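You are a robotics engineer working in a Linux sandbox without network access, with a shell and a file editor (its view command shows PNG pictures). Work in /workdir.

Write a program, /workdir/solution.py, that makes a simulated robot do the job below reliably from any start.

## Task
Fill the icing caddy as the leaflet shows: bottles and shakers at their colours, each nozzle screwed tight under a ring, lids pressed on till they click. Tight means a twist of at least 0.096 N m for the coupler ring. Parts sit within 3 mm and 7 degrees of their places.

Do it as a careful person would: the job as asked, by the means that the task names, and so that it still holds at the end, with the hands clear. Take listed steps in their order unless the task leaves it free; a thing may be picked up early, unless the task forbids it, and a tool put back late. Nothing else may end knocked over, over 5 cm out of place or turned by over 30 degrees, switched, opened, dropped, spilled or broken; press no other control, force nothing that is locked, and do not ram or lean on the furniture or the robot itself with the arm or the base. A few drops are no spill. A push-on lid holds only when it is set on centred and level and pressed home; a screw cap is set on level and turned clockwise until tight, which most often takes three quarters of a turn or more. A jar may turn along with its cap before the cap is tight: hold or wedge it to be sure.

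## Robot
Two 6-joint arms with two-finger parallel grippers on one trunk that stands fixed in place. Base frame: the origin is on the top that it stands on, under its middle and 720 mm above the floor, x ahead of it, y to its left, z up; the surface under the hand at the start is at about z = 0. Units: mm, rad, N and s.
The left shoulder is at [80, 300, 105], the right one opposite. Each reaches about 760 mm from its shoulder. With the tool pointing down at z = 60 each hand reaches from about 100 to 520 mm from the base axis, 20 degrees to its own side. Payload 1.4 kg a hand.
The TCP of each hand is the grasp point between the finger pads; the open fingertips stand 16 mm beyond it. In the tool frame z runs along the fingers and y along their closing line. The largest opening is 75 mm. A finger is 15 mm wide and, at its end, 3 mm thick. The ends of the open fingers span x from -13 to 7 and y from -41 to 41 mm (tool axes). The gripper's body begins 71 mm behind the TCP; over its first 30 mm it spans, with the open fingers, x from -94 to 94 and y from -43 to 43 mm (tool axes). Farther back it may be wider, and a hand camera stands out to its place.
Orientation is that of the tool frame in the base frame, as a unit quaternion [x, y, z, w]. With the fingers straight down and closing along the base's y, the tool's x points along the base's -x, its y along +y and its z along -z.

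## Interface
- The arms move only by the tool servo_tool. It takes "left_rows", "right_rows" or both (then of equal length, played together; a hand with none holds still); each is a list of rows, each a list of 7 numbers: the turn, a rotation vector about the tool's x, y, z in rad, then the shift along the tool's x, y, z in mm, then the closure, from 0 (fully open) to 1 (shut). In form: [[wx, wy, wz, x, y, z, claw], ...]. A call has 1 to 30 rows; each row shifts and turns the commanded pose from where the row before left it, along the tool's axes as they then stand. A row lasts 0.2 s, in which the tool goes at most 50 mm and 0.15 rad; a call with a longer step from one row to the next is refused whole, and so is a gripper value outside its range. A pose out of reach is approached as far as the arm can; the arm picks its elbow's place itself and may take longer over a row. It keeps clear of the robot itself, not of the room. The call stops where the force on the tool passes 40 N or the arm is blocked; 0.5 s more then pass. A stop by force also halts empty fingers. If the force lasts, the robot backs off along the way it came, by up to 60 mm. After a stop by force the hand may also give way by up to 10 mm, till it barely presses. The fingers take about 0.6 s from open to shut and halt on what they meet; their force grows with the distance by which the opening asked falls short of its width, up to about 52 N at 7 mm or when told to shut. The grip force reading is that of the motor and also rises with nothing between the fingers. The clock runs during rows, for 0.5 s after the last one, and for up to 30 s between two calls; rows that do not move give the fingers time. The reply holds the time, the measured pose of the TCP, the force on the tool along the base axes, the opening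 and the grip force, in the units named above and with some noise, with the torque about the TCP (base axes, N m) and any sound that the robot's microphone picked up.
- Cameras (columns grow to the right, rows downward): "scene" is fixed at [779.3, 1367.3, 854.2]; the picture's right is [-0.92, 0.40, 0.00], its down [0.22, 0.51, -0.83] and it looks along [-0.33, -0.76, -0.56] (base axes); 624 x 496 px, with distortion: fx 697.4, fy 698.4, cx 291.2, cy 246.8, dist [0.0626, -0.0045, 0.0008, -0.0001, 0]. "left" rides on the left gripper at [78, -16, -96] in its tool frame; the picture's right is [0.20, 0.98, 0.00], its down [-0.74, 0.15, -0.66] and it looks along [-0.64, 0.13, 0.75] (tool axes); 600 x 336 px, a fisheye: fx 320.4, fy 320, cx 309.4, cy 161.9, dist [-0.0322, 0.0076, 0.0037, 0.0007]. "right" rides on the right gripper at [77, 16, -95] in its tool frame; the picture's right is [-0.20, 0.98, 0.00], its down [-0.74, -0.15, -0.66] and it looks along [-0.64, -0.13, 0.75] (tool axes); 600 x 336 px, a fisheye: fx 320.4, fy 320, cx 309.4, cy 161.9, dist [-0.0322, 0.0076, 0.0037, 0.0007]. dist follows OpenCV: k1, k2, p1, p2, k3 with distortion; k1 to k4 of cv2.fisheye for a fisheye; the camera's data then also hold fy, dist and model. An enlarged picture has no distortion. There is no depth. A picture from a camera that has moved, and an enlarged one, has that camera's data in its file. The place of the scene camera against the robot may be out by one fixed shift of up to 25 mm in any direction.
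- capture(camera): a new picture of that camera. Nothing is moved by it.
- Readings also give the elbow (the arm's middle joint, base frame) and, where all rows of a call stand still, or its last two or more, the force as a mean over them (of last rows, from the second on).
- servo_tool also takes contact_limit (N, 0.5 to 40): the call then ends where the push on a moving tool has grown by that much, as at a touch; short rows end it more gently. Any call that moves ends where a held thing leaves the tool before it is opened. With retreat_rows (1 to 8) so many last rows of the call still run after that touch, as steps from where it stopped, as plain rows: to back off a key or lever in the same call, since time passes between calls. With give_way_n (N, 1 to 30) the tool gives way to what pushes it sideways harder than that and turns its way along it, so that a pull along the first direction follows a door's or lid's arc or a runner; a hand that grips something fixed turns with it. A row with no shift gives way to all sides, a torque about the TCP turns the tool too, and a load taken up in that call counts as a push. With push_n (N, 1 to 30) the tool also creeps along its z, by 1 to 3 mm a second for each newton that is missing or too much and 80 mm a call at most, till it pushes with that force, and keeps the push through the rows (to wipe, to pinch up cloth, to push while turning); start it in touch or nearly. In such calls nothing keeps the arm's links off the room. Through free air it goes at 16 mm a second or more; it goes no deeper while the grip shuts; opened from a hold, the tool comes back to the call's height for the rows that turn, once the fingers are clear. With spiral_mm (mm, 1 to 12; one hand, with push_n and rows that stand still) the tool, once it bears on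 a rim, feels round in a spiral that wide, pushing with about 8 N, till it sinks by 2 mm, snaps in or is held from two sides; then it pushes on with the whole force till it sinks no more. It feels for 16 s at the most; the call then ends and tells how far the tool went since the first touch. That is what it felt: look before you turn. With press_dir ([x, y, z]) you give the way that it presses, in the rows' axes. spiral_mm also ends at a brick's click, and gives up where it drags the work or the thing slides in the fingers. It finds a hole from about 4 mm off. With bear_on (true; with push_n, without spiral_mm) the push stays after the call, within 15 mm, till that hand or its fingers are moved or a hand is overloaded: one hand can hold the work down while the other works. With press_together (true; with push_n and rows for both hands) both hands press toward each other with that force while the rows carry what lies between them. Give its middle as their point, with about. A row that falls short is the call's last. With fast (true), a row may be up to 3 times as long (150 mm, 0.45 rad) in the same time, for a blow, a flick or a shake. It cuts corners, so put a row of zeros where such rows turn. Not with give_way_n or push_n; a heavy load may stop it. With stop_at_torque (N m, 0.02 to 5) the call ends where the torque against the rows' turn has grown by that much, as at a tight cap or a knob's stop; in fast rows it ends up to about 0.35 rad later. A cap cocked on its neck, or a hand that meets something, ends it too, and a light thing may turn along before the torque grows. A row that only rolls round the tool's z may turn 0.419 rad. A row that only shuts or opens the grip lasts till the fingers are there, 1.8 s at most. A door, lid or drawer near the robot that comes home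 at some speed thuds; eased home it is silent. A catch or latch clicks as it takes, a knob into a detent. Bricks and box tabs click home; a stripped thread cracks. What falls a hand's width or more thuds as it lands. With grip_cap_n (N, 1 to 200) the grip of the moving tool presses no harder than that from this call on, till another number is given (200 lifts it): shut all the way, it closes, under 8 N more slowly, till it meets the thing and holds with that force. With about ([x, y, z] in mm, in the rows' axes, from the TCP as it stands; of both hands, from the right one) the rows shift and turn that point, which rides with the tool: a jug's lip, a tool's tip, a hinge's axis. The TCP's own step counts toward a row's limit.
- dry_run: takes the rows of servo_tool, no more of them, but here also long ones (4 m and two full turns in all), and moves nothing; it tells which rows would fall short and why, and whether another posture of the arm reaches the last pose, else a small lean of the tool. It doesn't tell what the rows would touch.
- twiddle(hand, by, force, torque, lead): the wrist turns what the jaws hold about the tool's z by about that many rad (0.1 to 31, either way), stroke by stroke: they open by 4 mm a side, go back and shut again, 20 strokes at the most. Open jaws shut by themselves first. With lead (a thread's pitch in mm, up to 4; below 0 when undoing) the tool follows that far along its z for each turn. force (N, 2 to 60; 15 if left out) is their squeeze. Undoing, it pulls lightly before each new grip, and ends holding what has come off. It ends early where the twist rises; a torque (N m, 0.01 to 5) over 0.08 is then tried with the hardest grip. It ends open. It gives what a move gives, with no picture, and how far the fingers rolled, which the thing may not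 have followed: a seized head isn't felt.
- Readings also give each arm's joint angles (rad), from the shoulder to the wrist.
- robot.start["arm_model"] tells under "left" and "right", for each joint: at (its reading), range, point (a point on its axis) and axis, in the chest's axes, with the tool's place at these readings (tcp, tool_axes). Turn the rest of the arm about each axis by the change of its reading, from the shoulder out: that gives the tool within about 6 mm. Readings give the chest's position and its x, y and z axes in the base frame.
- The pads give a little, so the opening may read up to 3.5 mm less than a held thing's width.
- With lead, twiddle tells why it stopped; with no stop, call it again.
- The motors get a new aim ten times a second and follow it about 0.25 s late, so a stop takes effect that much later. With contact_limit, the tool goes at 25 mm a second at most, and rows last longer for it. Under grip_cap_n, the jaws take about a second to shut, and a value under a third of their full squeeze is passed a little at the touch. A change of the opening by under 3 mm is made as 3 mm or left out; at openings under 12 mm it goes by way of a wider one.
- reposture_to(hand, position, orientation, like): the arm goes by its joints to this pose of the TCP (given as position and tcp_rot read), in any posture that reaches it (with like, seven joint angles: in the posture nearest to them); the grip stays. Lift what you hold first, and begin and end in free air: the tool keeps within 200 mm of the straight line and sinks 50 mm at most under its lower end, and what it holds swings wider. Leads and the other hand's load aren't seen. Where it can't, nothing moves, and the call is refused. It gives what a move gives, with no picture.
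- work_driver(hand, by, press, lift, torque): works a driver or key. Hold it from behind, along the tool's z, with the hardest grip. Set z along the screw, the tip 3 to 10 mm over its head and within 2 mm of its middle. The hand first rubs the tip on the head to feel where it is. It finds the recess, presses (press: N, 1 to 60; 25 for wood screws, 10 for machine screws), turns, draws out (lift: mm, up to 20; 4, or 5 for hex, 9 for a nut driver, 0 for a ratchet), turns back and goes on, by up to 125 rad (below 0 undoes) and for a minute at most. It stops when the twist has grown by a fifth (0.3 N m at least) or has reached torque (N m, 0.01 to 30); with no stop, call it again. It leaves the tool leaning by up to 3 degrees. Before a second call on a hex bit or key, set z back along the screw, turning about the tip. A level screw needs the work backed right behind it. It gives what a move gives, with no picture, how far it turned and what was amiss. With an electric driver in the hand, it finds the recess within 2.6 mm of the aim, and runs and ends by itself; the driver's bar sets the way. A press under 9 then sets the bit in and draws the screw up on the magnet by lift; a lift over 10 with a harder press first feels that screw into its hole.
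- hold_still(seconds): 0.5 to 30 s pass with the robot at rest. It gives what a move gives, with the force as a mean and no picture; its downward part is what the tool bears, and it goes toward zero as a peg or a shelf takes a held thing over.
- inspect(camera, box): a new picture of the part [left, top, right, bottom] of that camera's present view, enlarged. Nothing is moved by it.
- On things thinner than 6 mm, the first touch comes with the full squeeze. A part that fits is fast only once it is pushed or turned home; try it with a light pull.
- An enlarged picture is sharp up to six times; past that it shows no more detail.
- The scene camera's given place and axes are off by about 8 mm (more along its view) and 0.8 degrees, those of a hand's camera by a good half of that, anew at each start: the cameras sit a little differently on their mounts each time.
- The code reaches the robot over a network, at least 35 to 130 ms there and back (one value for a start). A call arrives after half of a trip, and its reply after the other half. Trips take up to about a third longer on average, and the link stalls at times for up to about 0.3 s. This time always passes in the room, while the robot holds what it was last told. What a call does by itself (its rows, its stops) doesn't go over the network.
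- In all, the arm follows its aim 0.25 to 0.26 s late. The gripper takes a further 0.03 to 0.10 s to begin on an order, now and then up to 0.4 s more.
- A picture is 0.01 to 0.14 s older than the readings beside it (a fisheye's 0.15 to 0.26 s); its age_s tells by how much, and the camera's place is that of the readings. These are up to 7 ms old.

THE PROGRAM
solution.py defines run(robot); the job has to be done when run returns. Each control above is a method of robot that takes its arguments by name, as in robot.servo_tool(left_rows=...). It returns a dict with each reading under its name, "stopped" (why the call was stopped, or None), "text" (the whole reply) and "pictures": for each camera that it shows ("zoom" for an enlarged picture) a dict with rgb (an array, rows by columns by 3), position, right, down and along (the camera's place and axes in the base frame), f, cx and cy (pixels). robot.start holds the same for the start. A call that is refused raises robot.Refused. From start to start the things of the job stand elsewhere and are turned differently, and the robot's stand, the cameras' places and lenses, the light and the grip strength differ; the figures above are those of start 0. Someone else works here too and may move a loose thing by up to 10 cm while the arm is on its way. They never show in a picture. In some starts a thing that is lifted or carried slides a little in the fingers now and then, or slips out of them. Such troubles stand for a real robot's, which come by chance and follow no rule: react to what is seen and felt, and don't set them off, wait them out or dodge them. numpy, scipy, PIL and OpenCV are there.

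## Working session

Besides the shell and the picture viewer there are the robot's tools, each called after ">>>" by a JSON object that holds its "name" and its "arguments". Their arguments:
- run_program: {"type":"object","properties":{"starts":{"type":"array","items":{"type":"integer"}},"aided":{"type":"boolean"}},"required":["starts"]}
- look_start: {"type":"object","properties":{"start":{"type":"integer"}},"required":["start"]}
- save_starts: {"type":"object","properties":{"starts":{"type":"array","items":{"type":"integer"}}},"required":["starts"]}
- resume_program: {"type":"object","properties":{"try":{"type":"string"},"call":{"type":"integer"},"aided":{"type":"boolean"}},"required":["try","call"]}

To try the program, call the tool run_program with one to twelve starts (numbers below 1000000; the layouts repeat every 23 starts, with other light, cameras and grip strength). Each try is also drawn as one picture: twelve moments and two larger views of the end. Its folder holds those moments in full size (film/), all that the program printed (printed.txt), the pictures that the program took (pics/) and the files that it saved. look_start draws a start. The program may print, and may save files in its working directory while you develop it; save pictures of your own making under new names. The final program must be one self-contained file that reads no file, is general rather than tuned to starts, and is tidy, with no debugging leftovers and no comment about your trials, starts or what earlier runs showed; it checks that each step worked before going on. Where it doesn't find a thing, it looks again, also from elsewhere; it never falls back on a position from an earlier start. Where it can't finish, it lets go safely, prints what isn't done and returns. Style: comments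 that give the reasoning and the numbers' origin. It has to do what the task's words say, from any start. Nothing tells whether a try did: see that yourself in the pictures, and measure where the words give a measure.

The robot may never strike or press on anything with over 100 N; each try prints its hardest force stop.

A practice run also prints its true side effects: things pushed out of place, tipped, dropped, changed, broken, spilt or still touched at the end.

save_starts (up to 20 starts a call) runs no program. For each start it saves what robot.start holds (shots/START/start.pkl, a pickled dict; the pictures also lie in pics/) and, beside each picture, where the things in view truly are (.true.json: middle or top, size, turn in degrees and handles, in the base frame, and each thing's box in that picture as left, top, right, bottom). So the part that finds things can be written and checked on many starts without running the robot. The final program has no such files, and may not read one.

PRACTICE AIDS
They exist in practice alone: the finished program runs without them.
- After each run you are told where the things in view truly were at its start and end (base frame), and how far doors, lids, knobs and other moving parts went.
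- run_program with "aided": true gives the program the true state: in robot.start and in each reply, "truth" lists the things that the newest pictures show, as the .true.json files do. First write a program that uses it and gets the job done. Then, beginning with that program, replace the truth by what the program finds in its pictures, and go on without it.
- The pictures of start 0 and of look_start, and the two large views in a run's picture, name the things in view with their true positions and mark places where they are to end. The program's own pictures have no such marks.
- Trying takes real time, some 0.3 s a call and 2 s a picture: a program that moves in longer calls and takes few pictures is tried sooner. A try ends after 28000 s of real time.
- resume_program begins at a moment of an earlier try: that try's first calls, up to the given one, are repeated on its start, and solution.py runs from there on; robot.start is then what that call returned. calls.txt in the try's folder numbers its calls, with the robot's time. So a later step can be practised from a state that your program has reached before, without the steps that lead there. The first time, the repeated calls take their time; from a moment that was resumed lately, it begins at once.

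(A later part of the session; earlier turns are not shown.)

```bash
cd /workdir; cat src/g_plan.py src/ef_pilot.py src/ee_room.py src/i_run.py
```

```text
# ---------------------------------------------------------------------------------------------
# How to take a part and where to set it down
# ---------------------------------------------------------------------------------------------
def squared(kind, T):
    """The pose of a round part spun about its axis till its y is level."""
    if kind is BOTTLES or np.sin(lean(T)) < 0.05:
        return T
    return pose(about(2, bearing(T[:3, 2])) @ about(1, lean(T)), T[:3, 3])


class Planner:
    """A part goes straight to its place if one nearly upright grasp suits both ends. If it lies,
    or is too far off for that, it is first set down on the mat, more than once if need be."""

    HALT = 6.0  # what a halt on the mat costs, against the costs of poor grasps

    def __init__(self, pilot):
        self.pilot, self.world, self.room, self.chain = pilot, pilot.world, pilot.room, pilot.chain
        self.failed = []  # tool poses at which taking or placing a part did not work

    def costs(self, poses, balls, but, rise=0.0, held=False, lift=0.0):
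        """How poor each tool pose is: infinite if it, or one so much higher, cannot be had.
        Once a part is held, the tool may lean a little to get there, and the gaps may be nil.
        Poses that would touch the table or the mat are raised, by lift at most."""
        q = self.chain.joints(poses)
        leeway = np.min([self.world.leeway(self.chain.joints(shifted(poses, UP * z))) for z in {0, rise}], 0)
        able = (leeway > 0.035 - 0.1 * held) & (poses[..., 2, 2] < -0.25)
        cost = np.full(able.shape, np.inf)
        if able.any():
            q, tools, leeway = q[able], poses[able], leeway[able]
            below, beside = self.room.gaps(q, balls, but)
            raised = np.clip(1.2 - below, 0, lift)
            poses[able, 2, 3] += raised
            below += raised
            risks = (8 * np.exp(-beside / 4) + 3 * np.exp(-below / 1.5) + 6 * np.exp(self.room.cramp(q) / 10)
                     + raised / 2 + 0.1 / np.maximum(leeway, 0.035) + 100 * np.maximum(0.035 - leeway, 0))
            for T in self.failed:
                risks += 10 * np.exp(-(norm(tools[:, :3, 3] - T[:3, 3]) / 30) ** 2
                                     - 5 * ((tools[:, :3, :3] - T[:3, :3]) ** 2).sum((1, 2)))
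            awkward = 4 * (1 + tools[:, 2, 2]) + 6 * tools[:, 2, 1] ** 2 + 0.15 * q[:, 5] ** 2
            cost[able] = np.where(np.minimum(below, beside) > 0.4 - 2 * held, risks + awkward, np.inf)
        return cost

    def grasps(self, thing, T, rise=0.0, held=False):
        """For each band and pitch: the band, and the tool's poses and their costs at every spin,
        were the part at T. One that stands may be gripped 5 mm higher than usual, one that lies 2."""
        rows, lift = [], 0 if held else 5 if lean(T) < 0.7 else 2
        for band in thing.kind.bands:
            tools = squared(thing.kind, T) @ band.tools
            costs = self.costs(tools, self.pilot.balls(band.opening), [thing], rise, held, lift)
            rows += zip(itertools.repeat(band), tools, costs)
        return rows

    def least(self, thing, T, rise=0.0):
        """The cost of the best spin for each band and pitch."""
        return np.array([costs.min() for _, _, costs in self.grasps(thing, T, rise)])

    def halts(self, thing):
        """Poses at which the part could be let go on the mat, each with the one that it comes
        to rest in. They lie in the open, in easy reach, and near the part."""
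        world, kind = self.world, thing.kind
        spots = apply(world.mat.local, list(itertools.product(
            range(-345, 346, 15), range(-105, 76, 15), [MAT.height])))
        free = np.minimum(self.room.free(spots + UP * 8, [thing]), 90)
        cost = (np.abs(norm(spots - self.chain.base) - 390) / 60 - free / 15 + 50 * (free < 35)
                + norm(spots - world.pose(thing)[:3, 3]) / 300)
        leans = [(0, 0)] + [(kind.rights, 0)] * int(lean(world.pose(thing)) > 0.1)
        if lean(world.pose(thing)) > 0.7:
            leans.append((kind.tilts[0],) * 2)
        for _ in range(3):
            spot = spots[cost.argmin()]
            cost += 60 * (norm(spots - spot) < 70)
            outward = bearing(spot - self.chain.base) / DEG
            for (tilt, rest), turn in itertools.product(leans, range(0, 360, 30)):
                if tilt or not turn:
                    poses = [laid(kind.shape, a, outward + turn) for a in (tilt, rest)]
                    yield [shifted(T, spot - apply(T, UP * kind.shape.height / 2) * [1, 1, 0]) for T in poses]

    def as_held(self, thing, near):
        """The held part's pose just over the mat near another pose, with the tool upright."""
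        outward = bearing(near[:3, 3] - self.chain.base)
        tool = pose(about(2, outward) @ about(1, np.pi), near[:3, 3])
        lowest = min(apply(tool @ thing.local, thing.shape.skin)[:, 2].min(), tool[2, 3] - Gripper.TIP - 3)
        return shifted(tool, UP * (MAT.height - lowest)) @ thing.local

    def plans(self, thing, place, halting):
        """Every way to take a part: the cost to the end, the band, the tool's pose, the first halt.
        A part of another kind than the place's is only moved out of the way."""
        kind, T = thing.kind, self.world.pose(thing)
        pitches = np.abs(np.concatenate([band.pitches for band in kind.bands]))
        last = np.full(len(pitches), 0.0 if halting else np.inf)
        if kind is place.kind:
            # A lid that is held askew pivots in the fingers when it is pressed.
            upright = pitches < (8 if kind is LIDS else 15) * DEG
            upright[len(kind.bands[0].pitches):] = False
            last = np.where(upright, self.least(thing, place.seat(self.world), place.entry + 3)
                            + 3 * pitches, np.inf)
        after, stops, stances = last, [None] * len(last), [T]
        if halting:
            halts = list(self.halts(thing))
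            put, take = (np.array([self.least(thing, at) for at in poses]) for poses in zip(*halts))
            onward = (take + last).min(1)  # the cost from each halt to the end
            for _ in range(2):
                onward = np.minimum(onward, (take + (put + onward[:, None]).min(0)).min(1) + self.HALT)
            total = put + onward[:, None] + self.HALT
            after, stops = total.min(0), [halts[i][0] for i in total.argmin(0)]
            if 0.1 < lean(T) < 0.7:  # it leans on the mat's edge, and may be gripped as if it stood
                stances.append(shifted(righted(T), 8 * (T[:3, 2] - UP)))
        return [(cost + rest, band, tool, stop) for stance in stances
                for (band, tools, costs), rest, stop in zip(self.grasps(thing, stance), after, stops)
                for tool, cost in zip(tools, costs) if np.isfinite(cost + rest)]

    def stroke(self, ring, tool):
        """The first and last turn of the longest stroke for which tool(turn) has room. Where
        there is hardly any, the wrist's last stretch of roll is taken, as it needs least reach."""
        turns = np.arange(-36, 36) * 5 * DEG
        tools = np.array([tool(turn) for turn in turns])
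        q = self.chain.joints(tools)
        order = np.argsort(np.nan_to_num(q[:, 5], nan=9))
        turns, q = np.unwrap(turns[order]), q[order]
        able = self.world.leeway(q) > 0.05
        balls = self.pilot.balls(ring.kind.bands[0].opening)
        able[able] = self.room.gaps(q[able], balls, [ring, ring.parent])[1] > 5
        runs = [list(run) for room, run in itertools.groupby(range(len(able)), able.__getitem__) if room]
        run = max(runs, key=len, default=[])
        if len(run) < 8:
            run = np.flatnonzero((q[:, 5] > 1.2) & (self.world.leeways(q)[:, 5] > 0.05))
        return turns[run[0]], turns[run[-1]]

    def delivery(self, thing, T, band, rise):
        """The held part's pose like T but for a spin about its axis, whichever suits the arm."""
        count = 4 if thing.kind is BOTTLES and (rise or lean(T) > 0.7) else 72
        poses = T @ pose(about(2, np.arange(count) * 2 * np.pi / count))
        cost = self.costs(poses @ inverse(thing.local), self.pilot.balls(band.opening), [thing], rise, True)
        if np.isinf(cost.min()):
            raise Trouble(f"the {thing.kind.name} cannot be put there as it is held")
        return poses[cost.argmin()]
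class Trouble(Exception):
    """A step did not work out; the text tells how."""


class Pilot:
    """Brings the hand to true poses, by clear ways."""

    def __init__(self, world, room):
        self.world, self.room, self.arm, self.chain = world, room, world.arm, world.chain

    def balls(self, opening, load=None, sparse=1):
        """The hand's balls, and those of a load given as a shape and its pose in the hand."""
        balls = Gripper(opening).balls(self.world.camera.local[:3, 3])
        if load:
            skin = apply(load[1], load[0].skin[::3])
            balls = np.vstack([balls, np.c_[skin, np.zeros(len(skin))]])
        return balls[(balls[:, 3] > 0) | (np.arange(len(balls)) % sparse == 0)]

    def here(self):
        return self.world.true_joints(self.arm.q)

    def reach(self, T):
        """The posture for a tool pose. The wrist cannot bend down far enough when it is high or
        far out; then the tool leans outward about the fingertips, as little as will do."""
        tips = apply(T, UP * Gripper.TIP)
        swing = about(2, bearing(tips - self.chain.base))
        R = swing @ about(1, -np.arange(0, 30, 0.25) * DEG) @ swing.T @ T[:3, :3]
        postures = self.chain.joints(pose(R, tips - R[..., 2] * Gripper.TIP))
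        able = self.world.leeway(postures) > 0.025
        if not able.any():
            raise Trouble("a pose is out of reach")
        return postures[able.argmax()]

    def allowed(self, T, opening, margin):
        """Whether the robot lets the tool come to a pose, or one so much nearer the arm's column.
        It is asked only where that is cramped."""
        try:
            q = self.reach(shifted(T, margin * unit((self.chain.base - T[:3, 3]) * [1, 1, 0])))
        except Trouble:
            return False
        return self.room.cramp(q) < -45 or self.arm.clear_of_itself(self.world.motor_joints(q), opening)

    def move(self, *legs, **options):
        """Follow legs as the arm does, and notice if the load has been lost."""
        arrived = self.arm.follow(*legs, **options)
        log("move", self.arm.reply, legs[-1][0][-1])
        held = self.world.held
        if held and (self.arm.opening < 10 or "left the tool" in str(self.arm.reply["stopped"])):
            self.world.lose(held)
            raise Trouble(f"a {held.kind.name} slipped out of the fingers")
        return arrived

    def along(self, tools, pace, **options):
        """Take the tool through these poses, allowing for each joint's play where it turns about."""
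        play, last, path = self.arm.play, self.here(), []
        for q in map(self.reach, tools):
            play, last = np.clip(play + 2 * (q - last) / Arm.BACKLASH, -1, 1), q
            path.append(self.world.motor_joints(q, play))
        return self.move((path, pace), **options)

    def straight(self, goal, pace, **options):
        start = self.world.pose(self.world.hand)
        step = step_between(start, goal)
        shares = np.linspace(0, 1, int(norm(step[3:]) / 12) + 2)[1:]
        return self.along([stepped(start, share * step) for share in shares], pace, **options)

    def rise(self, height, pace=0.3):
        return self.straight(shifted(self.world.pose(self.world.hand), UP * height), pace)

    def settle(self, goal, rise):
        """Come down on a pose with care. Each joint first draws back by more than its play, so
        that it comes in as it did the last time, and as it will go on."""
        q, above = self.reach(goal), self.reach(shifted(goal, UP * rise))
        way = np.where(np.abs(q - above) > 2e-4 * rise, np.sign(q - above), 1)
        above -= way * np.maximum(Arm.BACKLASH + 0.003 - np.abs(q - above), 0)
        return self.move(([self.world.motor_joints(above, way)], 0.3), ([self.world.motor_joints(q, way)], 0.1))

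    def travel(self, goal, opening=None):
        """Go to a posture, and set the opening there. A load is carried low, so that a slip is
        only a short fall."""
        held = self.world.held
        balls = self.balls(max(self.arm.opening, opening or 0), held and (held.shape, held.local), 3)
        path, gap = self.room.route(self.here(), goal, balls, 20 if held else 110)
        log("route", len(path), gap)
        if gap < -3:
            raise Trouble("there is no clear way")
        if not self.move(([self.world.motor_joints(q) for q in path], 0.6 if held else 0.9)):
            raise Trouble("the arm met something on its way")
        if opening is not None and abs(opening - self.arm.opening) > 2:
            self.arm.grip(1 - opening / Arm.OPEN)

    def lookout(self, point, distance, turn=0.0):
        """Go to where the camera sees a point from about this distance, as steeply as may be,
        in the middle of a half of its view; the shut gripper stands between the halves. With
        turn, a view along that bearing is liked better."""
        world = self.world
        zenith, azimuth, spin, far, aside = (a.ravel() for a in np.meshgrid(
            np.arange(8, 60, 12) * DEG, np.arange(16) * np.pi / 8, np.arange(16) * np.pi / 8,
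            distance * np.array([0.55, 0.75, 1, 1.3]), [-0.48, 0.48]))
        R = about(2, azimuth) @ about(1, np.pi - zenith) @ about(2, spin)
        camera = pose(R @ about(1, aside) @ about(0, -0.1), point - R[..., 2] * far[:, None])
        tools = camera @ inverse(world.camera.local)
        q = self.chain.joints(tools)
        cost = ((zenith / 0.5) ** 2 + 3 * np.abs(np.log(far / distance)) + 0.3 * norm(q - self.here())
                + 3 * np.maximum(1.1 - q[:, 2], 0))  # a stretched arm sways, and is less well known
        if turn:
            cost -= 2 * np.sin(zenith) * np.cos(azimuth - turn)
        able = (world.leeway(q) > 0.07) & (tools[:, 2, 3] > self.room.unknown + 50)
        q = q[able][np.argsort(cost[able])[:200]]
        clear = np.minimum(*self.room.gaps(q, self.balls(0, sparse=3))) > 25
        for goal in q[clear & (self.room.cramp(q) < -15)][::8][:3]:
            with contextlib.suppress(Trouble):
                self.travel(goal, 0)
                return True
        return False
# ---------------------------------------------------------------------------------------------
# Keeping clear: distances from the arm to all else, and routes. Joint angles are true ones here.
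# ---------------------------------------------------------------------------------------------
class Room:
    LIFTS = np.array([0, 12, 25, 40, 57, 76, 98, 122, 150, 180, 215])
    SIDES = np.array([-120, -90, -60, -30, 0, 30, 60])
    ALONG = np.arange(-600, 601, 5)  # places along the mat's back edge

    def __init__(self, world, start):
        self.world, self.chain = world, world.chain
        self.unknown = 180.0  # below this height something may stand unseen
        self.paper = np.zeros(len(self.ALONG))  # votes for and against the leaflet at each place
        side = "right" if world.arm.side == "left" else "left"
        idle, base = Chain(side), self.chain.base
        *joints, tool = idle.links(idle.joints(tool_pose(start, side)))
        joints += [tool[:3, 3]]
        # Rods as their ends and radius: the mast with its foot, this arm's column, the idle arm.
        self.rods = [(UP * -40, UP * 25, 47), (UP * 25, UP * 70, 38), (UP * 70, np.array([-165, 0, 600]), 22),
                     (base - UP * 105, base, 36), (base - UP * 10, base, 52)]
        self.rods += [(a, b, 100) for a, b in zip(joints, joints[1:])]

    def free(self, points, but=()):
        """The distance from points to the nearest part or the caddy."""
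        world = self.world
        return np.min([t.shape.distance(apply(inverse(world.pose(t)), points)) for t in world.things
                       if t not in but and t is not world.mat], 0)

    def behind(self, points):
        """The distance from points to the leaflet on its stand, or to the counter beyond it.

        The leaflet is 420 wide and 270 high, and leans back by 28 degrees from 20 mm behind the
        mat. It is taken to fill every stretch that suits the votes, and all till it has been seen.
        """
        x, y, z = np.moveaxis(apply(inverse(self.world.mat.local), points), -1, 0)
        merit = np.convolve(np.sign(self.paper), np.ones(85), "same")
        middles = self.ALONG[(merit > merit.max() - 2.5) | (merit.max() < 20)]
        front = (MAT.half[1] + 12 - y) * np.cos(25 * DEG) + z * np.sin(25 * DEG)
        aside = np.maximum(middles[0] - x, x - middles[-1]) - 215
        return np.maximum(np.clip(aside, front, front + 180), z - 290)

    def gaps(self, q, balls, but=()):
        """For each posture, the least gap to the table or mat, and to everything else.

        The balls ride with the tool. The farther one is from the TCP, the less sure its place.
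        """
        world = self.world
        shoulder, elbow, pitch, yaw, T = self.chain.links(q)
        motor = np.cross(unit(yaw - pitch), about(2, q[:, 0])[..., 1])  # the yaw motor stands out
        links = [(elbow + pitch) / 2, (elbow + 3 * pitch) / 4, pitch, yaw, yaw + 62 * motor]
        hand = apply(T, balls[:, :3])
        points = np.concatenate([hand, np.stack(links, 1)], 1)
        radii = np.r_[balls[:, 3] + 0.04 * np.maximum(norm(balls[:, :3]) - 40, 0), 40, 40, 55, 45, 42]
        below, beside = points[..., 2] - self.unknown, np.full(points.shape[:2], 200.0)
        if world.mat:
            on_mat = apply(inverse(world.mat.local), points)
            # The mat is taken as 8 mm larger all round, as its edges are not known any better.
            below = np.minimum(below, box_distance(on_mat - UP * MAT.half, MAT.half + [8, 8, 0]))
            beside = self.behind(points)
        solids = [(t.shape, world.pose(t)) for t in world.things
                  if t not in but and t is not world.mat and t is not world.held]
        for shape, at in solids + [(PLATE, pose(p=self.chain.base * [1, 1, 0]))]:
            near = norm(points - apply(at, UP * shape.height / 2)) < shape.size + radii + 40
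            beside[near] = np.minimum(beside[near], shape.distance(apply(inverse(at), points[near])))
        for a, b, radius in self.rods:
            near = segment_distance(T[:, :3, 3], a, b) < radius + 300
            beside[near] = np.minimum(beside[near], segment_distance(points[near], a, b) - radius)
        own = segment_distance(hand, shoulder[:, None], elbow[:, None]) - 30 - balls[:, 3]
        return (below - radii).min(1), np.minimum((beside - radii).min(1), own.min(1))

    def cramp(self, q):
        """How far the hand is inside the space that the robot keeps free round the arm's column,
        the upper arm and the trunk. These three distances match dry_run to about 15 mm."""
        shoulder, elbow, *_, T = self.chain.links(q)
        foot = self.chain.base * [1, 1, 0]
        back, lens, body = np.moveaxis(apply(T, [[-44, 0, -40], [80, 0, -130], [0, 0, -70]]), -2, 0)
        return np.max([135 - segment_distance(back, foot, self.chain.base),
                       60 - segment_distance(lens, shoulder, elbow),
                       126 - segment_distance(body, 0 * foot, foot)], 0)

    def route(self, start, goal, balls, headroom):
        """A path between two postures and its least gap. It is the straight one, with the wrist
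        lifted and moved in or out where that keeps it clear and some headroom over the table."""
        probes = apply(self.chain.tool(np.linspace(start, goal, 9)), [[0, 0, 30], [90, 0, -100]])
        count = int(norm(np.diff(probes, axis=0)).sum(0).max() / 24) + 3
        straight = np.linspace(start, goal, count)[:, None, None]
        grid = self.chain.raised(straight, self.LIFTS[:, None], self.SIDES)
        # Where the wrist cannot bend down that far, the hand leans outward.
        grid[..., 3] -= np.clip(0.04 - self.world.leeways(grid)[..., 3], 0,
                                np.maximum(grid[..., 3] - straight[..., 3], 0))
        able = self.world.leeway(grid) > min(self.world.leeway(straight).min() - 0.01, 0.02)
        below, beside = np.full((2,) + able.shape, -50.0)
        below[able], beside[able] = self.gaps(grid[able], balls)
        gap = np.minimum(below, beside)
        cost = (1 + self.LIFTS[:, None] / 100 + np.abs(self.SIDES) / 100
                + np.maximum(headroom - below, 0) / 10 + np.exp(np.minimum(22 - gap, 50) / 3))
        cost[able] += np.exp(np.minimum(self.cramp(grid[able]) + 10, 40) / 6)
        first, last = ((i, 0, list(self.SIDES).index(0)) for i in (0, count - 1))
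        total = np.full(cost.shape, np.inf)
        for _ in range(count + 2 * len(self.LIFTS) + len(self.SIDES)):
            total = cost + minimum_filter(total, 3)
            total[last] = 0
        cells = [first]
        while cells[-1] != last:
            corner = np.maximum(np.array(cells[-1]) - 1, 0)
            around = total[tuple(slice(a, b + 2) for a, b in zip(corner, cells[-1]))]
            cells.append(tuple(corner + np.unravel_index(around.argmin(), around.shape)))
        cells = tuple(np.transpose(cells))
        path = gaussian_filter1d(grid[cells], 0.8, axis=0, mode="nearest")
        return np.vstack([path[1:-1], goal]), gap[cells][1:].min()
def run(robot):
    job = Job(robot)
    for stage in (job.begin, job.work):
        try:
            stage()
        except (Trouble, robot.Refused) as trouble:
            print(trouble)
            break
    with contextlib.suppress(Trouble, robot.Refused):
        job.finish()
    undone = [place.name for place in job.places if not place.done]
    print("Not done: " + ", ".join(undone) if undone else "The caddy is filled.")
```

```bash
cd /workdir; cat src/f_eyes.py
```

```text
# ---------------------------------------------------------------------------------------------
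# Looking with the hand's camera
# ---------------------------------------------------------------------------------------------
def scan(view, camera, shape, rests, slack, tiles, size):
    """Poses on the table at which a shape's outline lies best on edges, as (merit, pose).

    Within a tile of the picture the outline hardly changes, so it is only slid about there.
    """
    slides = np.array(list(itertools.product(range(-size // 2, size // 2, slack), repeat=2)))
    to_camera, middle, found = inverse(camera), UP * shape.height / 2, []

    def placed(rest, pixel):
        centre = apply(rest, middle)
        return shifted(rest, view.meets(camera, pixel, centre[2] + MAT.height) - centre)

    for centre, rest in itertools.product(tiles, rests):
        _, pixels, normals = view.outline(shape, to_camera @ placed(rest, centre))
        every = 1 + len(pixels) // 80
        pixels, normals = pixels[::every], normals[::every]
        merit = all_round(view.support(pixels + slides[:, None], normals, slack), view.way(normals))
        found.append((merit.max(), rest, centre + slides[merit.argmax()]))
    found.sort(key=lambda f: -f[0])
    return [(merit, placed(rest, pixel)) for merit, rest, pixel in found[:8]]


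class Eyes:
    """Takes pictures, finds things in them, and tells the world what they show."""

    SEEN = 0.4  # true fits score 0.5 to 0.9 from near; clutter and shadows stay under 0.35
    FAINT, SURE = 0.3, 0.55  # from afar, a score between these may be either

    def __init__(self, robot, pilot):
        self.robot, self.pilot, self.world, self.room = robot, pilot, pilot.world, pilot.room
        self.side = pilot.arm.side
        self.lens = View(robot.start["pictures"][self.side])
        self.labels = self.white = None
        self.random = np.random.default_rng(0)

    def picture(self, points, margin):
        """An enlarged picture of these points of the base frame, with a margin in rad. It shows a
        square of the plane z = 1 in the camera's frame, which is kept inside the lens's field."""
        world, lens = self.world, self.lens
        field = np.tan(np.minimum(lens.centre, lens.size - lens.centre) / lens.f)
        points = apply(inverse(world.pose(world.camera)), points)
        flat = np.clip(points[:, :2] / np.maximum(points[:, 2:], 1), -field, field)
        half = np.clip(np.ptp(flat, axis=0).max() / 2 + margin, 0.12, field.min())
        middle = np.clip((flat.max(0) + flat.min(0)) / 2, half - field, field - half)
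        corners = [[*(middle + offset), 1] for offset in itertools.product((-half, half), repeat=2)]
        box = np.sort(lens.pixel(np.array(corners)), 0)[1:3].ravel().round().astype(int).tolist()
        picture = self.robot.inspect(camera=self.side, box=box)["pictures"]["zoom"]
        # The camera's place in a picture's data is a finer reading of the arm than the tool's.
        world.arm.reading = world.arm.chain.joints(camera_pose(picture) @ inverse(world.given_mount))
        return picture

    def refit(self, view, thing, least=0.15, enough=None):
        """Fit a thing where it is thought to be. True if it is seen, False if it is not there,
        None if less than the least share of it is in view. A part that sits on another has so
        little room that a faint fit is enough."""
        world, before = self.world, self.world.P.copy()
        enough = enough or (self.FAINT if thing.parent else self.SEEN)
        for _ in range(2):
            fit = world.fit(view, thing)
            log("fit", thing, fit, view)
            if fit.shown >= least and fit.score >= enough and not self.mistaken(view, thing, fit):
                world.accept(thing, fit)
                return True
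            if fit.shown < least or thing in (world.mat, world.held):
                break
            # Try once more, as if the arm and the thing were farther off than they are thought to be.
            world.slacken(4)
            if not thing.parent:
                world.loosen(thing, spread(0, 1, 4, 1))
        world.P = before
        return None if fit.shown < least else False

    def mistaken(self, view, thing, fit):
        """Whether a loose part's fit is only fair and the colour wrong, as on the mat's edge."""
        if fit.score > self.SURE or thing not in self.world.loose():
            return False
        colour = self.colour(view, fit.pose, thing.kind.paint, [thing])
        return colour is not None and not self.plausible(thing.kind, colour)

    def close_view(self, things, also):
        """A view of the parts among these things, and of some points besides."""
        points = [apply(self.world.pose(t), t.shape.skin) for t in things if t.kind]
        picture = self.picture(np.vstack([*points, *also]), 0.06)
        # At over 5 pixels to the mm, edges are too blurred and the ring's knurls show.
        return View(picture, 5 * norm(np.vstack(points) - picture["position"]).mean() / picture["f"])

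    def look(self, *things, also=(), view=None):
        """Fit these things in one picture, and tell of each whether it is seen."""
        view = view or self.close_view(things, also)
        return [self.refit(view, thing, 0.15 if thing.kind else 0.05) for thing in things]

    def look_at_fingers(self):
        """Learn how the camera sits on the hand."""
        hand = self.world.hand
        hand.shape.opening = self.world.arm.opening
        picture = self.picture(apply(self.world.pose(hand), hand.shape.outline(UP)[0]), 0.03)
        return self.refit(View(picture), hand)

    def colour(self, view, T, points, but):
        """The median colour at points of a thing with the pose T in the camera's frame."""
        points = apply(T, points)
        free = view.holds(view.pixel(points)) & ~self.world.cover(but)(points)
        if free.mean() < 0.4:
            return None
        return unit(np.median(view.sample(view.rgb, view.pixel(points[free])), 0))

    def find_caddy(self, points):
        """Seek the caddy round each of these points in turn, and read its labels."""
        world = self.world
        for point in points:
            if self.pilot.lookout(point, 430) and self.spot_caddy(self.picture([point], 0.6)):
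                if self.labels is not None:
                    return
                point = world.caddy.local[:3, 3]
                for turn in (0, 2, 4):
                    if self.pilot.lookout(point, 380, turn) and self.read_labels():
                        return
        raise Trouble("the caddy is not to be seen")

    def spot_caddy(self, picture):
        """Seek the caddy at any turn. Till it is found, the camera may be 5 degrees off."""
        world, view = self.world, View(picture, 0.45)
        camera = world.pose(world.camera)
        rests = [pose(about(2, a * DEG)) for a in range(0, 360, 6)]
        tiles = itertools.product(*(range(34, n, 68) for n in view.size))
        doubt = in_axes(spread(3, 2, 5, 12), camera[:3, :3].T)
        cover = world.cover([t for t in world.things if t.parent or not t.kind])
        fits = [Fit(view, CADDY, inverse(camera) @ T, doubt, cover, 2)
                for _, T in scan(view, camera, CADDY, rests, 4, tiles, 68)]
        fit = Fit(View(picture), CADDY, max(fits, key=lambda f: f.merit).pose, doubt / 10, cover)
        log("caddy", fit.score, fit.shown)
        if fit.score < 0.55 or fit.shown < 0.6:
            return False
        T = camera @ fit.pose
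        level = pose(about(2, bearing(T[:3, 0])), [*T[:2, 3], MAT.height]), spread(0.05, 10, 40, 0.3)
        world.caddy = world.caddy or world.add(CADDY, *level)
        world.put(world.caddy, *level)
        world.accept(world.caddy, fit)
        if not world.mat:  # it lies square under the caddy, with more of it to the left
            world.mat = world.add(MAT, world.caddy.local @ pose(p=[-103, -14, -MAT.height]),
                                  spread(0.02, 1, 10, 0.1))
        return True

    def read_labels(self):
        """The seven labels' colours, and the caddy's own white beside them."""
        caddy = self.world.caddy
        view = View(self.picture(apply(caddy.local, CADDY.border[0]), 0.03))
        if self.refit(view, caddy):
            T, patch = self.world.relative(caddy, self.world.camera)[0], rectangle(UP * 0, (10, 2.5), 3)[0]
            colours = [self.colour(view, T, at + patch, [caddy])
                       for at in (*CADDY.labels, [32.5, -15, CADDY.height])]
            if all(c is not None for c in colours):
                self.labels, self.white = np.array(colours[:7]), colours[7]
        return self.labels is not None

    def plausible(self, kind, colour):
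        """Bottles and shakers have a label's colour, rings are as white as the caddy, lids teal."""
        if colour is None:
            return False
        if kind in (BOTTLES, SHAKERS):
            labels = self.labels[:4] if kind is BOTTLES else self.labels[4:]
            return norm(labels - colour).min() < 0.27
        red, green, _ = colour / self.white
        return {RINGS: norm(colour - self.white) < 0.13, LIDS: green > 1.15 * red,
                NOZZLES: green < 1.15 * red}[kind]

    def vacant(self, points):
        """Whether loose parts could lie at these points of the table."""
        world = self.world
        on_mat, base = apply(inverse(world.mat.local), points), world.chain.base[:2]
        plan = points[..., :2]
        return ((self.room.behind(points) > 0) & (MAT.distance(on_mat) < 300) & (norm(plan - base) < 800)
                & (box_distance(np.abs(plan) - np.abs(base), PLATE.half[:2]) > 0) & (norm(plan) > 45)
                & (box_distance(apply(inverse(world.caddy.local), points)[..., :2], CADDY.half[:2]) > 0))

    def in_sight(self, points):
        """Whether neither a thing nor the robot stands between the camera and these points."""
        world = self.world
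        camera = world.pose(world.camera)
        sights = np.linspace(camera[:3, 3], points, 20)
        shoulder, elbow, *_ = world.chain.links(world.arm.q)
        gaps = [segment_distance(sights, a, b).min(0) - radius
                for a, b, radius in [*self.room.rods, (shoulder, elbow, 40)]]
        return (np.min(gaps, 0) > 0) & ~world.cover([world.mat])(apply(inverse(camera), points))

    def seek_leaflet(self, view):
        """Vote on where the leaflet's blank foot is. Beside the caddy's white, wood has at most
        0.75 as much blue to its red, and paper at least 0.85."""
        world = self.world
        strip = apply(world.mat.local, [[(x, 170 + 0.53 * z, z) for z in (15, 25, 35)] for x in Room.ALONG])
        pixels = view.pixel(apply(inverse(world.pose(world.camera)), strip))
        seen = view.holds(pixels).all(1) & self.in_sight(strip[:, 1])
        red, _, blue = (np.median(view.sample(view.rgb, pixels), 1) / self.white).T
        self.room.paper += seen * np.sign(blue - 0.8 * red)

    def marks(self, view):
        """Points over the table round which edges run every way, the plainest first. Parts come
        to 0.065 and more on this measure, the grain of wood and of the picture to 0.04."""
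        maps, camera = view.edge_maps(0), self.world.pose(self.world.camera)
        busy = np.min([cv2.GaussianBlur(a + b, (0, 0), 9) for a, b in zip(maps[::2], maps[1::2])], 0)
        rows, columns = np.nonzero((busy == cv2.dilate(busy, disc(12))) & (busy > 0.05))
        pixels = np.c_[columns, rows][np.argsort(-busy[rows, columns])]
        return [view.meets(camera, pixel, 20) for pixel in pixels]

    def unexplained(self, mark):
        """Whether a mark is in the open, and not on or at the edge of something known."""
        sight = np.linspace(self.world.pose(self.world.camera)[:3, 3], mark, 40)
        return (self.vacant(mark) and self.in_sight(circle(4, mark, 6)[0]).all()
                and self.room.free(mark - UP * 12) > 3 and self.room.behind(sight).min() > -5)

    def identify(self, picture, mark, tilts, least):
        """Add the part that lies at a mark, if it scores over least; give its score and middle.
        tilts tells in how many ways each kind may have fallen."""
        world, coarse = self.world, View(picture, 0.45)
        camera = world.pose(world.camera)
        at, guesses = apply(inverse(camera), mark), []
        for kind in KINDS:
            size = int(1.7 * kind.shape.size * coarse.f[0] / at[2])
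            for rests in [kind.standing] + kind.fallen[:tilts[kind]]:
                best = scan(coarse, camera, kind.shape, rests, 2 + size // 100, [coarse.pixel(at)], size)
                guesses += [(merit, kind, T) for merit, T in best[:2] if merit > 0.12]
        guesses.sort(key=lambda guess: -guess[0])
        return self.adopt(View(picture), [(kind, *world.resting(kind, T, 2)) for _, kind, T in guesses[:7]], least)

    def adopt(self, view, guesses, least):
        """Fit guesses, each a kind, a pose and its covariance. The one that accounts for the most
        edge is added if it scores over least. Gives its score and middle."""
        world, found = self.world, []
        camera = world.pose(world.camera)
        for kind, T, doubt in guesses:
            middle = apply(T, UP * kind.shape.height / 2)
            if self.room.free(middle) < 3 or any(norm(middle - world.middle(t)) < 18 for t in world.loose()):
                continue
            fit = Fit(view, kind.shape, inverse(camera) @ T,
                      in_axes(doubt + spread(0.5, 0, 0, 3), camera[:3, :3].T), world.cover([]), 2)
            colour = self.colour(view, fit.pose, kind.paint, [])
            log("guess", kind, fit, view, colour)
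            if fit.score > self.FAINT and fit.shown > 0.55 and self.plausible(kind, colour):
                edge = (fit.score - self.FAINT) * len(fit.outline(fit.pose)[0]) ** 0.5
                found.append((edge, kind, T, doubt, fit, colour))
        if not found:
            return 0.0, None
        _, kind, T, doubt, fit, colour = max(found, key=lambda f: f[0])
        if fit.score > least:
            thing = world.add(kind.shape, T, doubt + spread(0, 0, 20, 0))
            thing.kind, thing.colour = kind, colour
            world.accept(thing, fit)
            log("found", thing, fit, view)
        return fit.score, apply(camera @ fit.pose, UP * kind.shape.height / 2)

    def survey(self, point, tilts):
        """From where the arm is, check on what is known round a point and seek what is not.
        Gives the view, and the marks that need a closer look."""
        world, view = self.world, View(self.picture([point], 0.6))
        self.refit(view, world.caddy)
        self.refit(view, world.mat, 0.1)
        self.seek_leaflet(view)
        for thing in world.loose():
            if self.refit(view, thing, 0.7) is False and self.look(thing) == [False]:
                world.things.remove(thing)
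        tried, doubtful, picture, centre = [], [], None, None
        for mark in self.marks(view):
            if self.unexplained(mark) and all(norm(mark - other) > 18 for other in tried):
                if picture is None or norm(mark - centre) > 30:
                    picture, centre = self.picture(circle(80, mark, 8)[0], 0), mark
                score, middle = self.identify(picture, mark, tilts, self.SURE)
                if score <= self.SURE:
                    tried.append(mark)
                    doubtful.append((score, middle))
        return view, [middle for score, middle in sorted(doubtful, key=lambda d: -d[0]) if score]

    def examine(self, mark, tilts):
        """Go close to a mark and add the part that lies there, if any."""
        if self.room.free(mark) > 3 and self.pilot.lookout(mark, 210):
            view = View(self.picture(circle(110, mark, 8)[0], 0), 0.6)
            for thing in self.world.loose():
                self.refit(view, thing, 0.7)
            self.identify(self.picture(circle(70, mark, 8)[0], 0), mark, tilts, self.SEEN)

    def seek_on_caddy(self, kind, near):
        """Seek a dropped part that lies on the caddy or leans on it, beginning at the end near a
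        point. The edges of all that is known are blotted out, as the pockets look like parts."""
        world = self.world
        rests = [shifted(T, UP * CADDY.height) for T in sum(kind.fallen, kind.standing)]
        rests += [shifted(laid(kind.shape, tilt, turn), UP * 8)
                  for tilt in (15, 35, 55, 75, 115, 140) for turn in range(0, 360, 20)]
        ends = apply(world.caddy.local, [[x, 0, CADDY.height] for x in (-75, 75)])
        for turn, end in itertools.product((0, 4), ends[np.argsort(norm(ends - near))]):
            if len(world.all(kind)) < kind.count and self.pilot.lookout(end, 290, turn):
                picture = self.picture([end], 0.5)
                fine, coarse = View(picture), View(picture, 0.45)
                self.look(world.caddy, *world.loose(), view=fine)
                for thing in world.things:
                    coarse.blot(coarse.outline(thing.shape, world.relative(thing, world.camera)[0])[1])
                tiles = itertools.product(*(range(n // 8, n, n // 4) for n in coarse.size))
                best = scan(coarse, world.pose(world.camera), kind.shape, rests, 3, tiles, coarse.size[0] // 4)
                score, _ = self.adopt(fine, [(kind, T, spread(7, 10, 3, 6)) for _, T in best], self.SEEN)
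                if score > self.SEEN and not self.confirm(world.things[-1]):
                    world.things.pop()

    def find_leaflet(self):
        """Look at those stretches of the mat's back edge that no survey has shown."""
        for x in (-220, 220, 0):
            point = apply(self.world.mat.local, [x, 180, 20])
            if np.mean(self.room.paper[np.abs(Room.ALONG - x) < 110] != 0) < 0.6 and self.pilot.lookout(point, 380):
                view = View(self.picture([point], 0.6))
                self.look(self.world.caddy, view=view)
                self.seek_leaflet(view)

    def confirm(self, thing):
        """Whether a thing is still there: it is, unless two closer looks from aside miss it."""
        missed = 0
        for turn in (1, 3, 5):
            if missed < 2 and self.pilot.lookout(self.world.middle(thing), 220, turn):
                seen = self.look(thing.parent or self.world.caddy, thing)[1]
                if seen:
                    return True
                missed += seen is False
        return missed < 2

    def search(self, kinds, near=None):
        """Look the table over till all parts of these kinds are known, beginning near a point
        or else on the mat. What a first round misses is sought from nearer and from aside."""
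        world = self.world
        spots = apply(world.mat.local, list(itertools.product(range(-600, 601, 40), range(-420, 301, 40), [10])))
        far = MAT.distance(apply(inverse(world.mat.local), spots)) if near is None else norm(spots - near)
        close = norm(spots[:, None] - spots) < 140  # what one picture is sure to cover

        def complete():
            return all(len(world.all(kind)) >= kind.count for kind in kinds)

        for again in range(3):
            # What was dropped over the caddy is sought there first, else after a round on the table.
            if near is not None and again == (world.caddy.shape.distance(apply(inverse(world.caddy.local), near)) > 40):
                self.seek_on_caddy(kinds[0], near)
            # Rings, lids and bottles stand unless they were dropped; the others may lie anyway.
            tilts = {kind: 2 if kind in kinds and (again or near is not None) else
                     int(kind in (NOZZLES, SHAKERS)) for kind in KINDS}
            unseen, examined = np.exp(-np.maximum(far, 0) / 100), []
            for _ in range(14):
                if complete():
                    return
                vacant = self.vacant(spots)
                best = (vacant * (close @ (vacant * unseen))).argmax()
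                turn = self.random.uniform(0, 2 * np.pi) if again else 0
                if self.pilot.lookout(spots[best], 300 if again else 380, turn):
                    view, doubtful = self.survey(spots[best], tilts)
                    pixels = view.pixel(apply(inverse(world.pose(world.camera)), spots))
                    unseen[view.holds(pixels, 35) & self.in_sight(spots) & self.vacant(spots)] = 0
                    for mark in doubtful:
                        if not complete() and all(norm(mark - other) > 25 for other in examined):
                            self.examine(mark, tilts)
                            examined.append(mark)
                unseen[close[best]] *= 0.3
```

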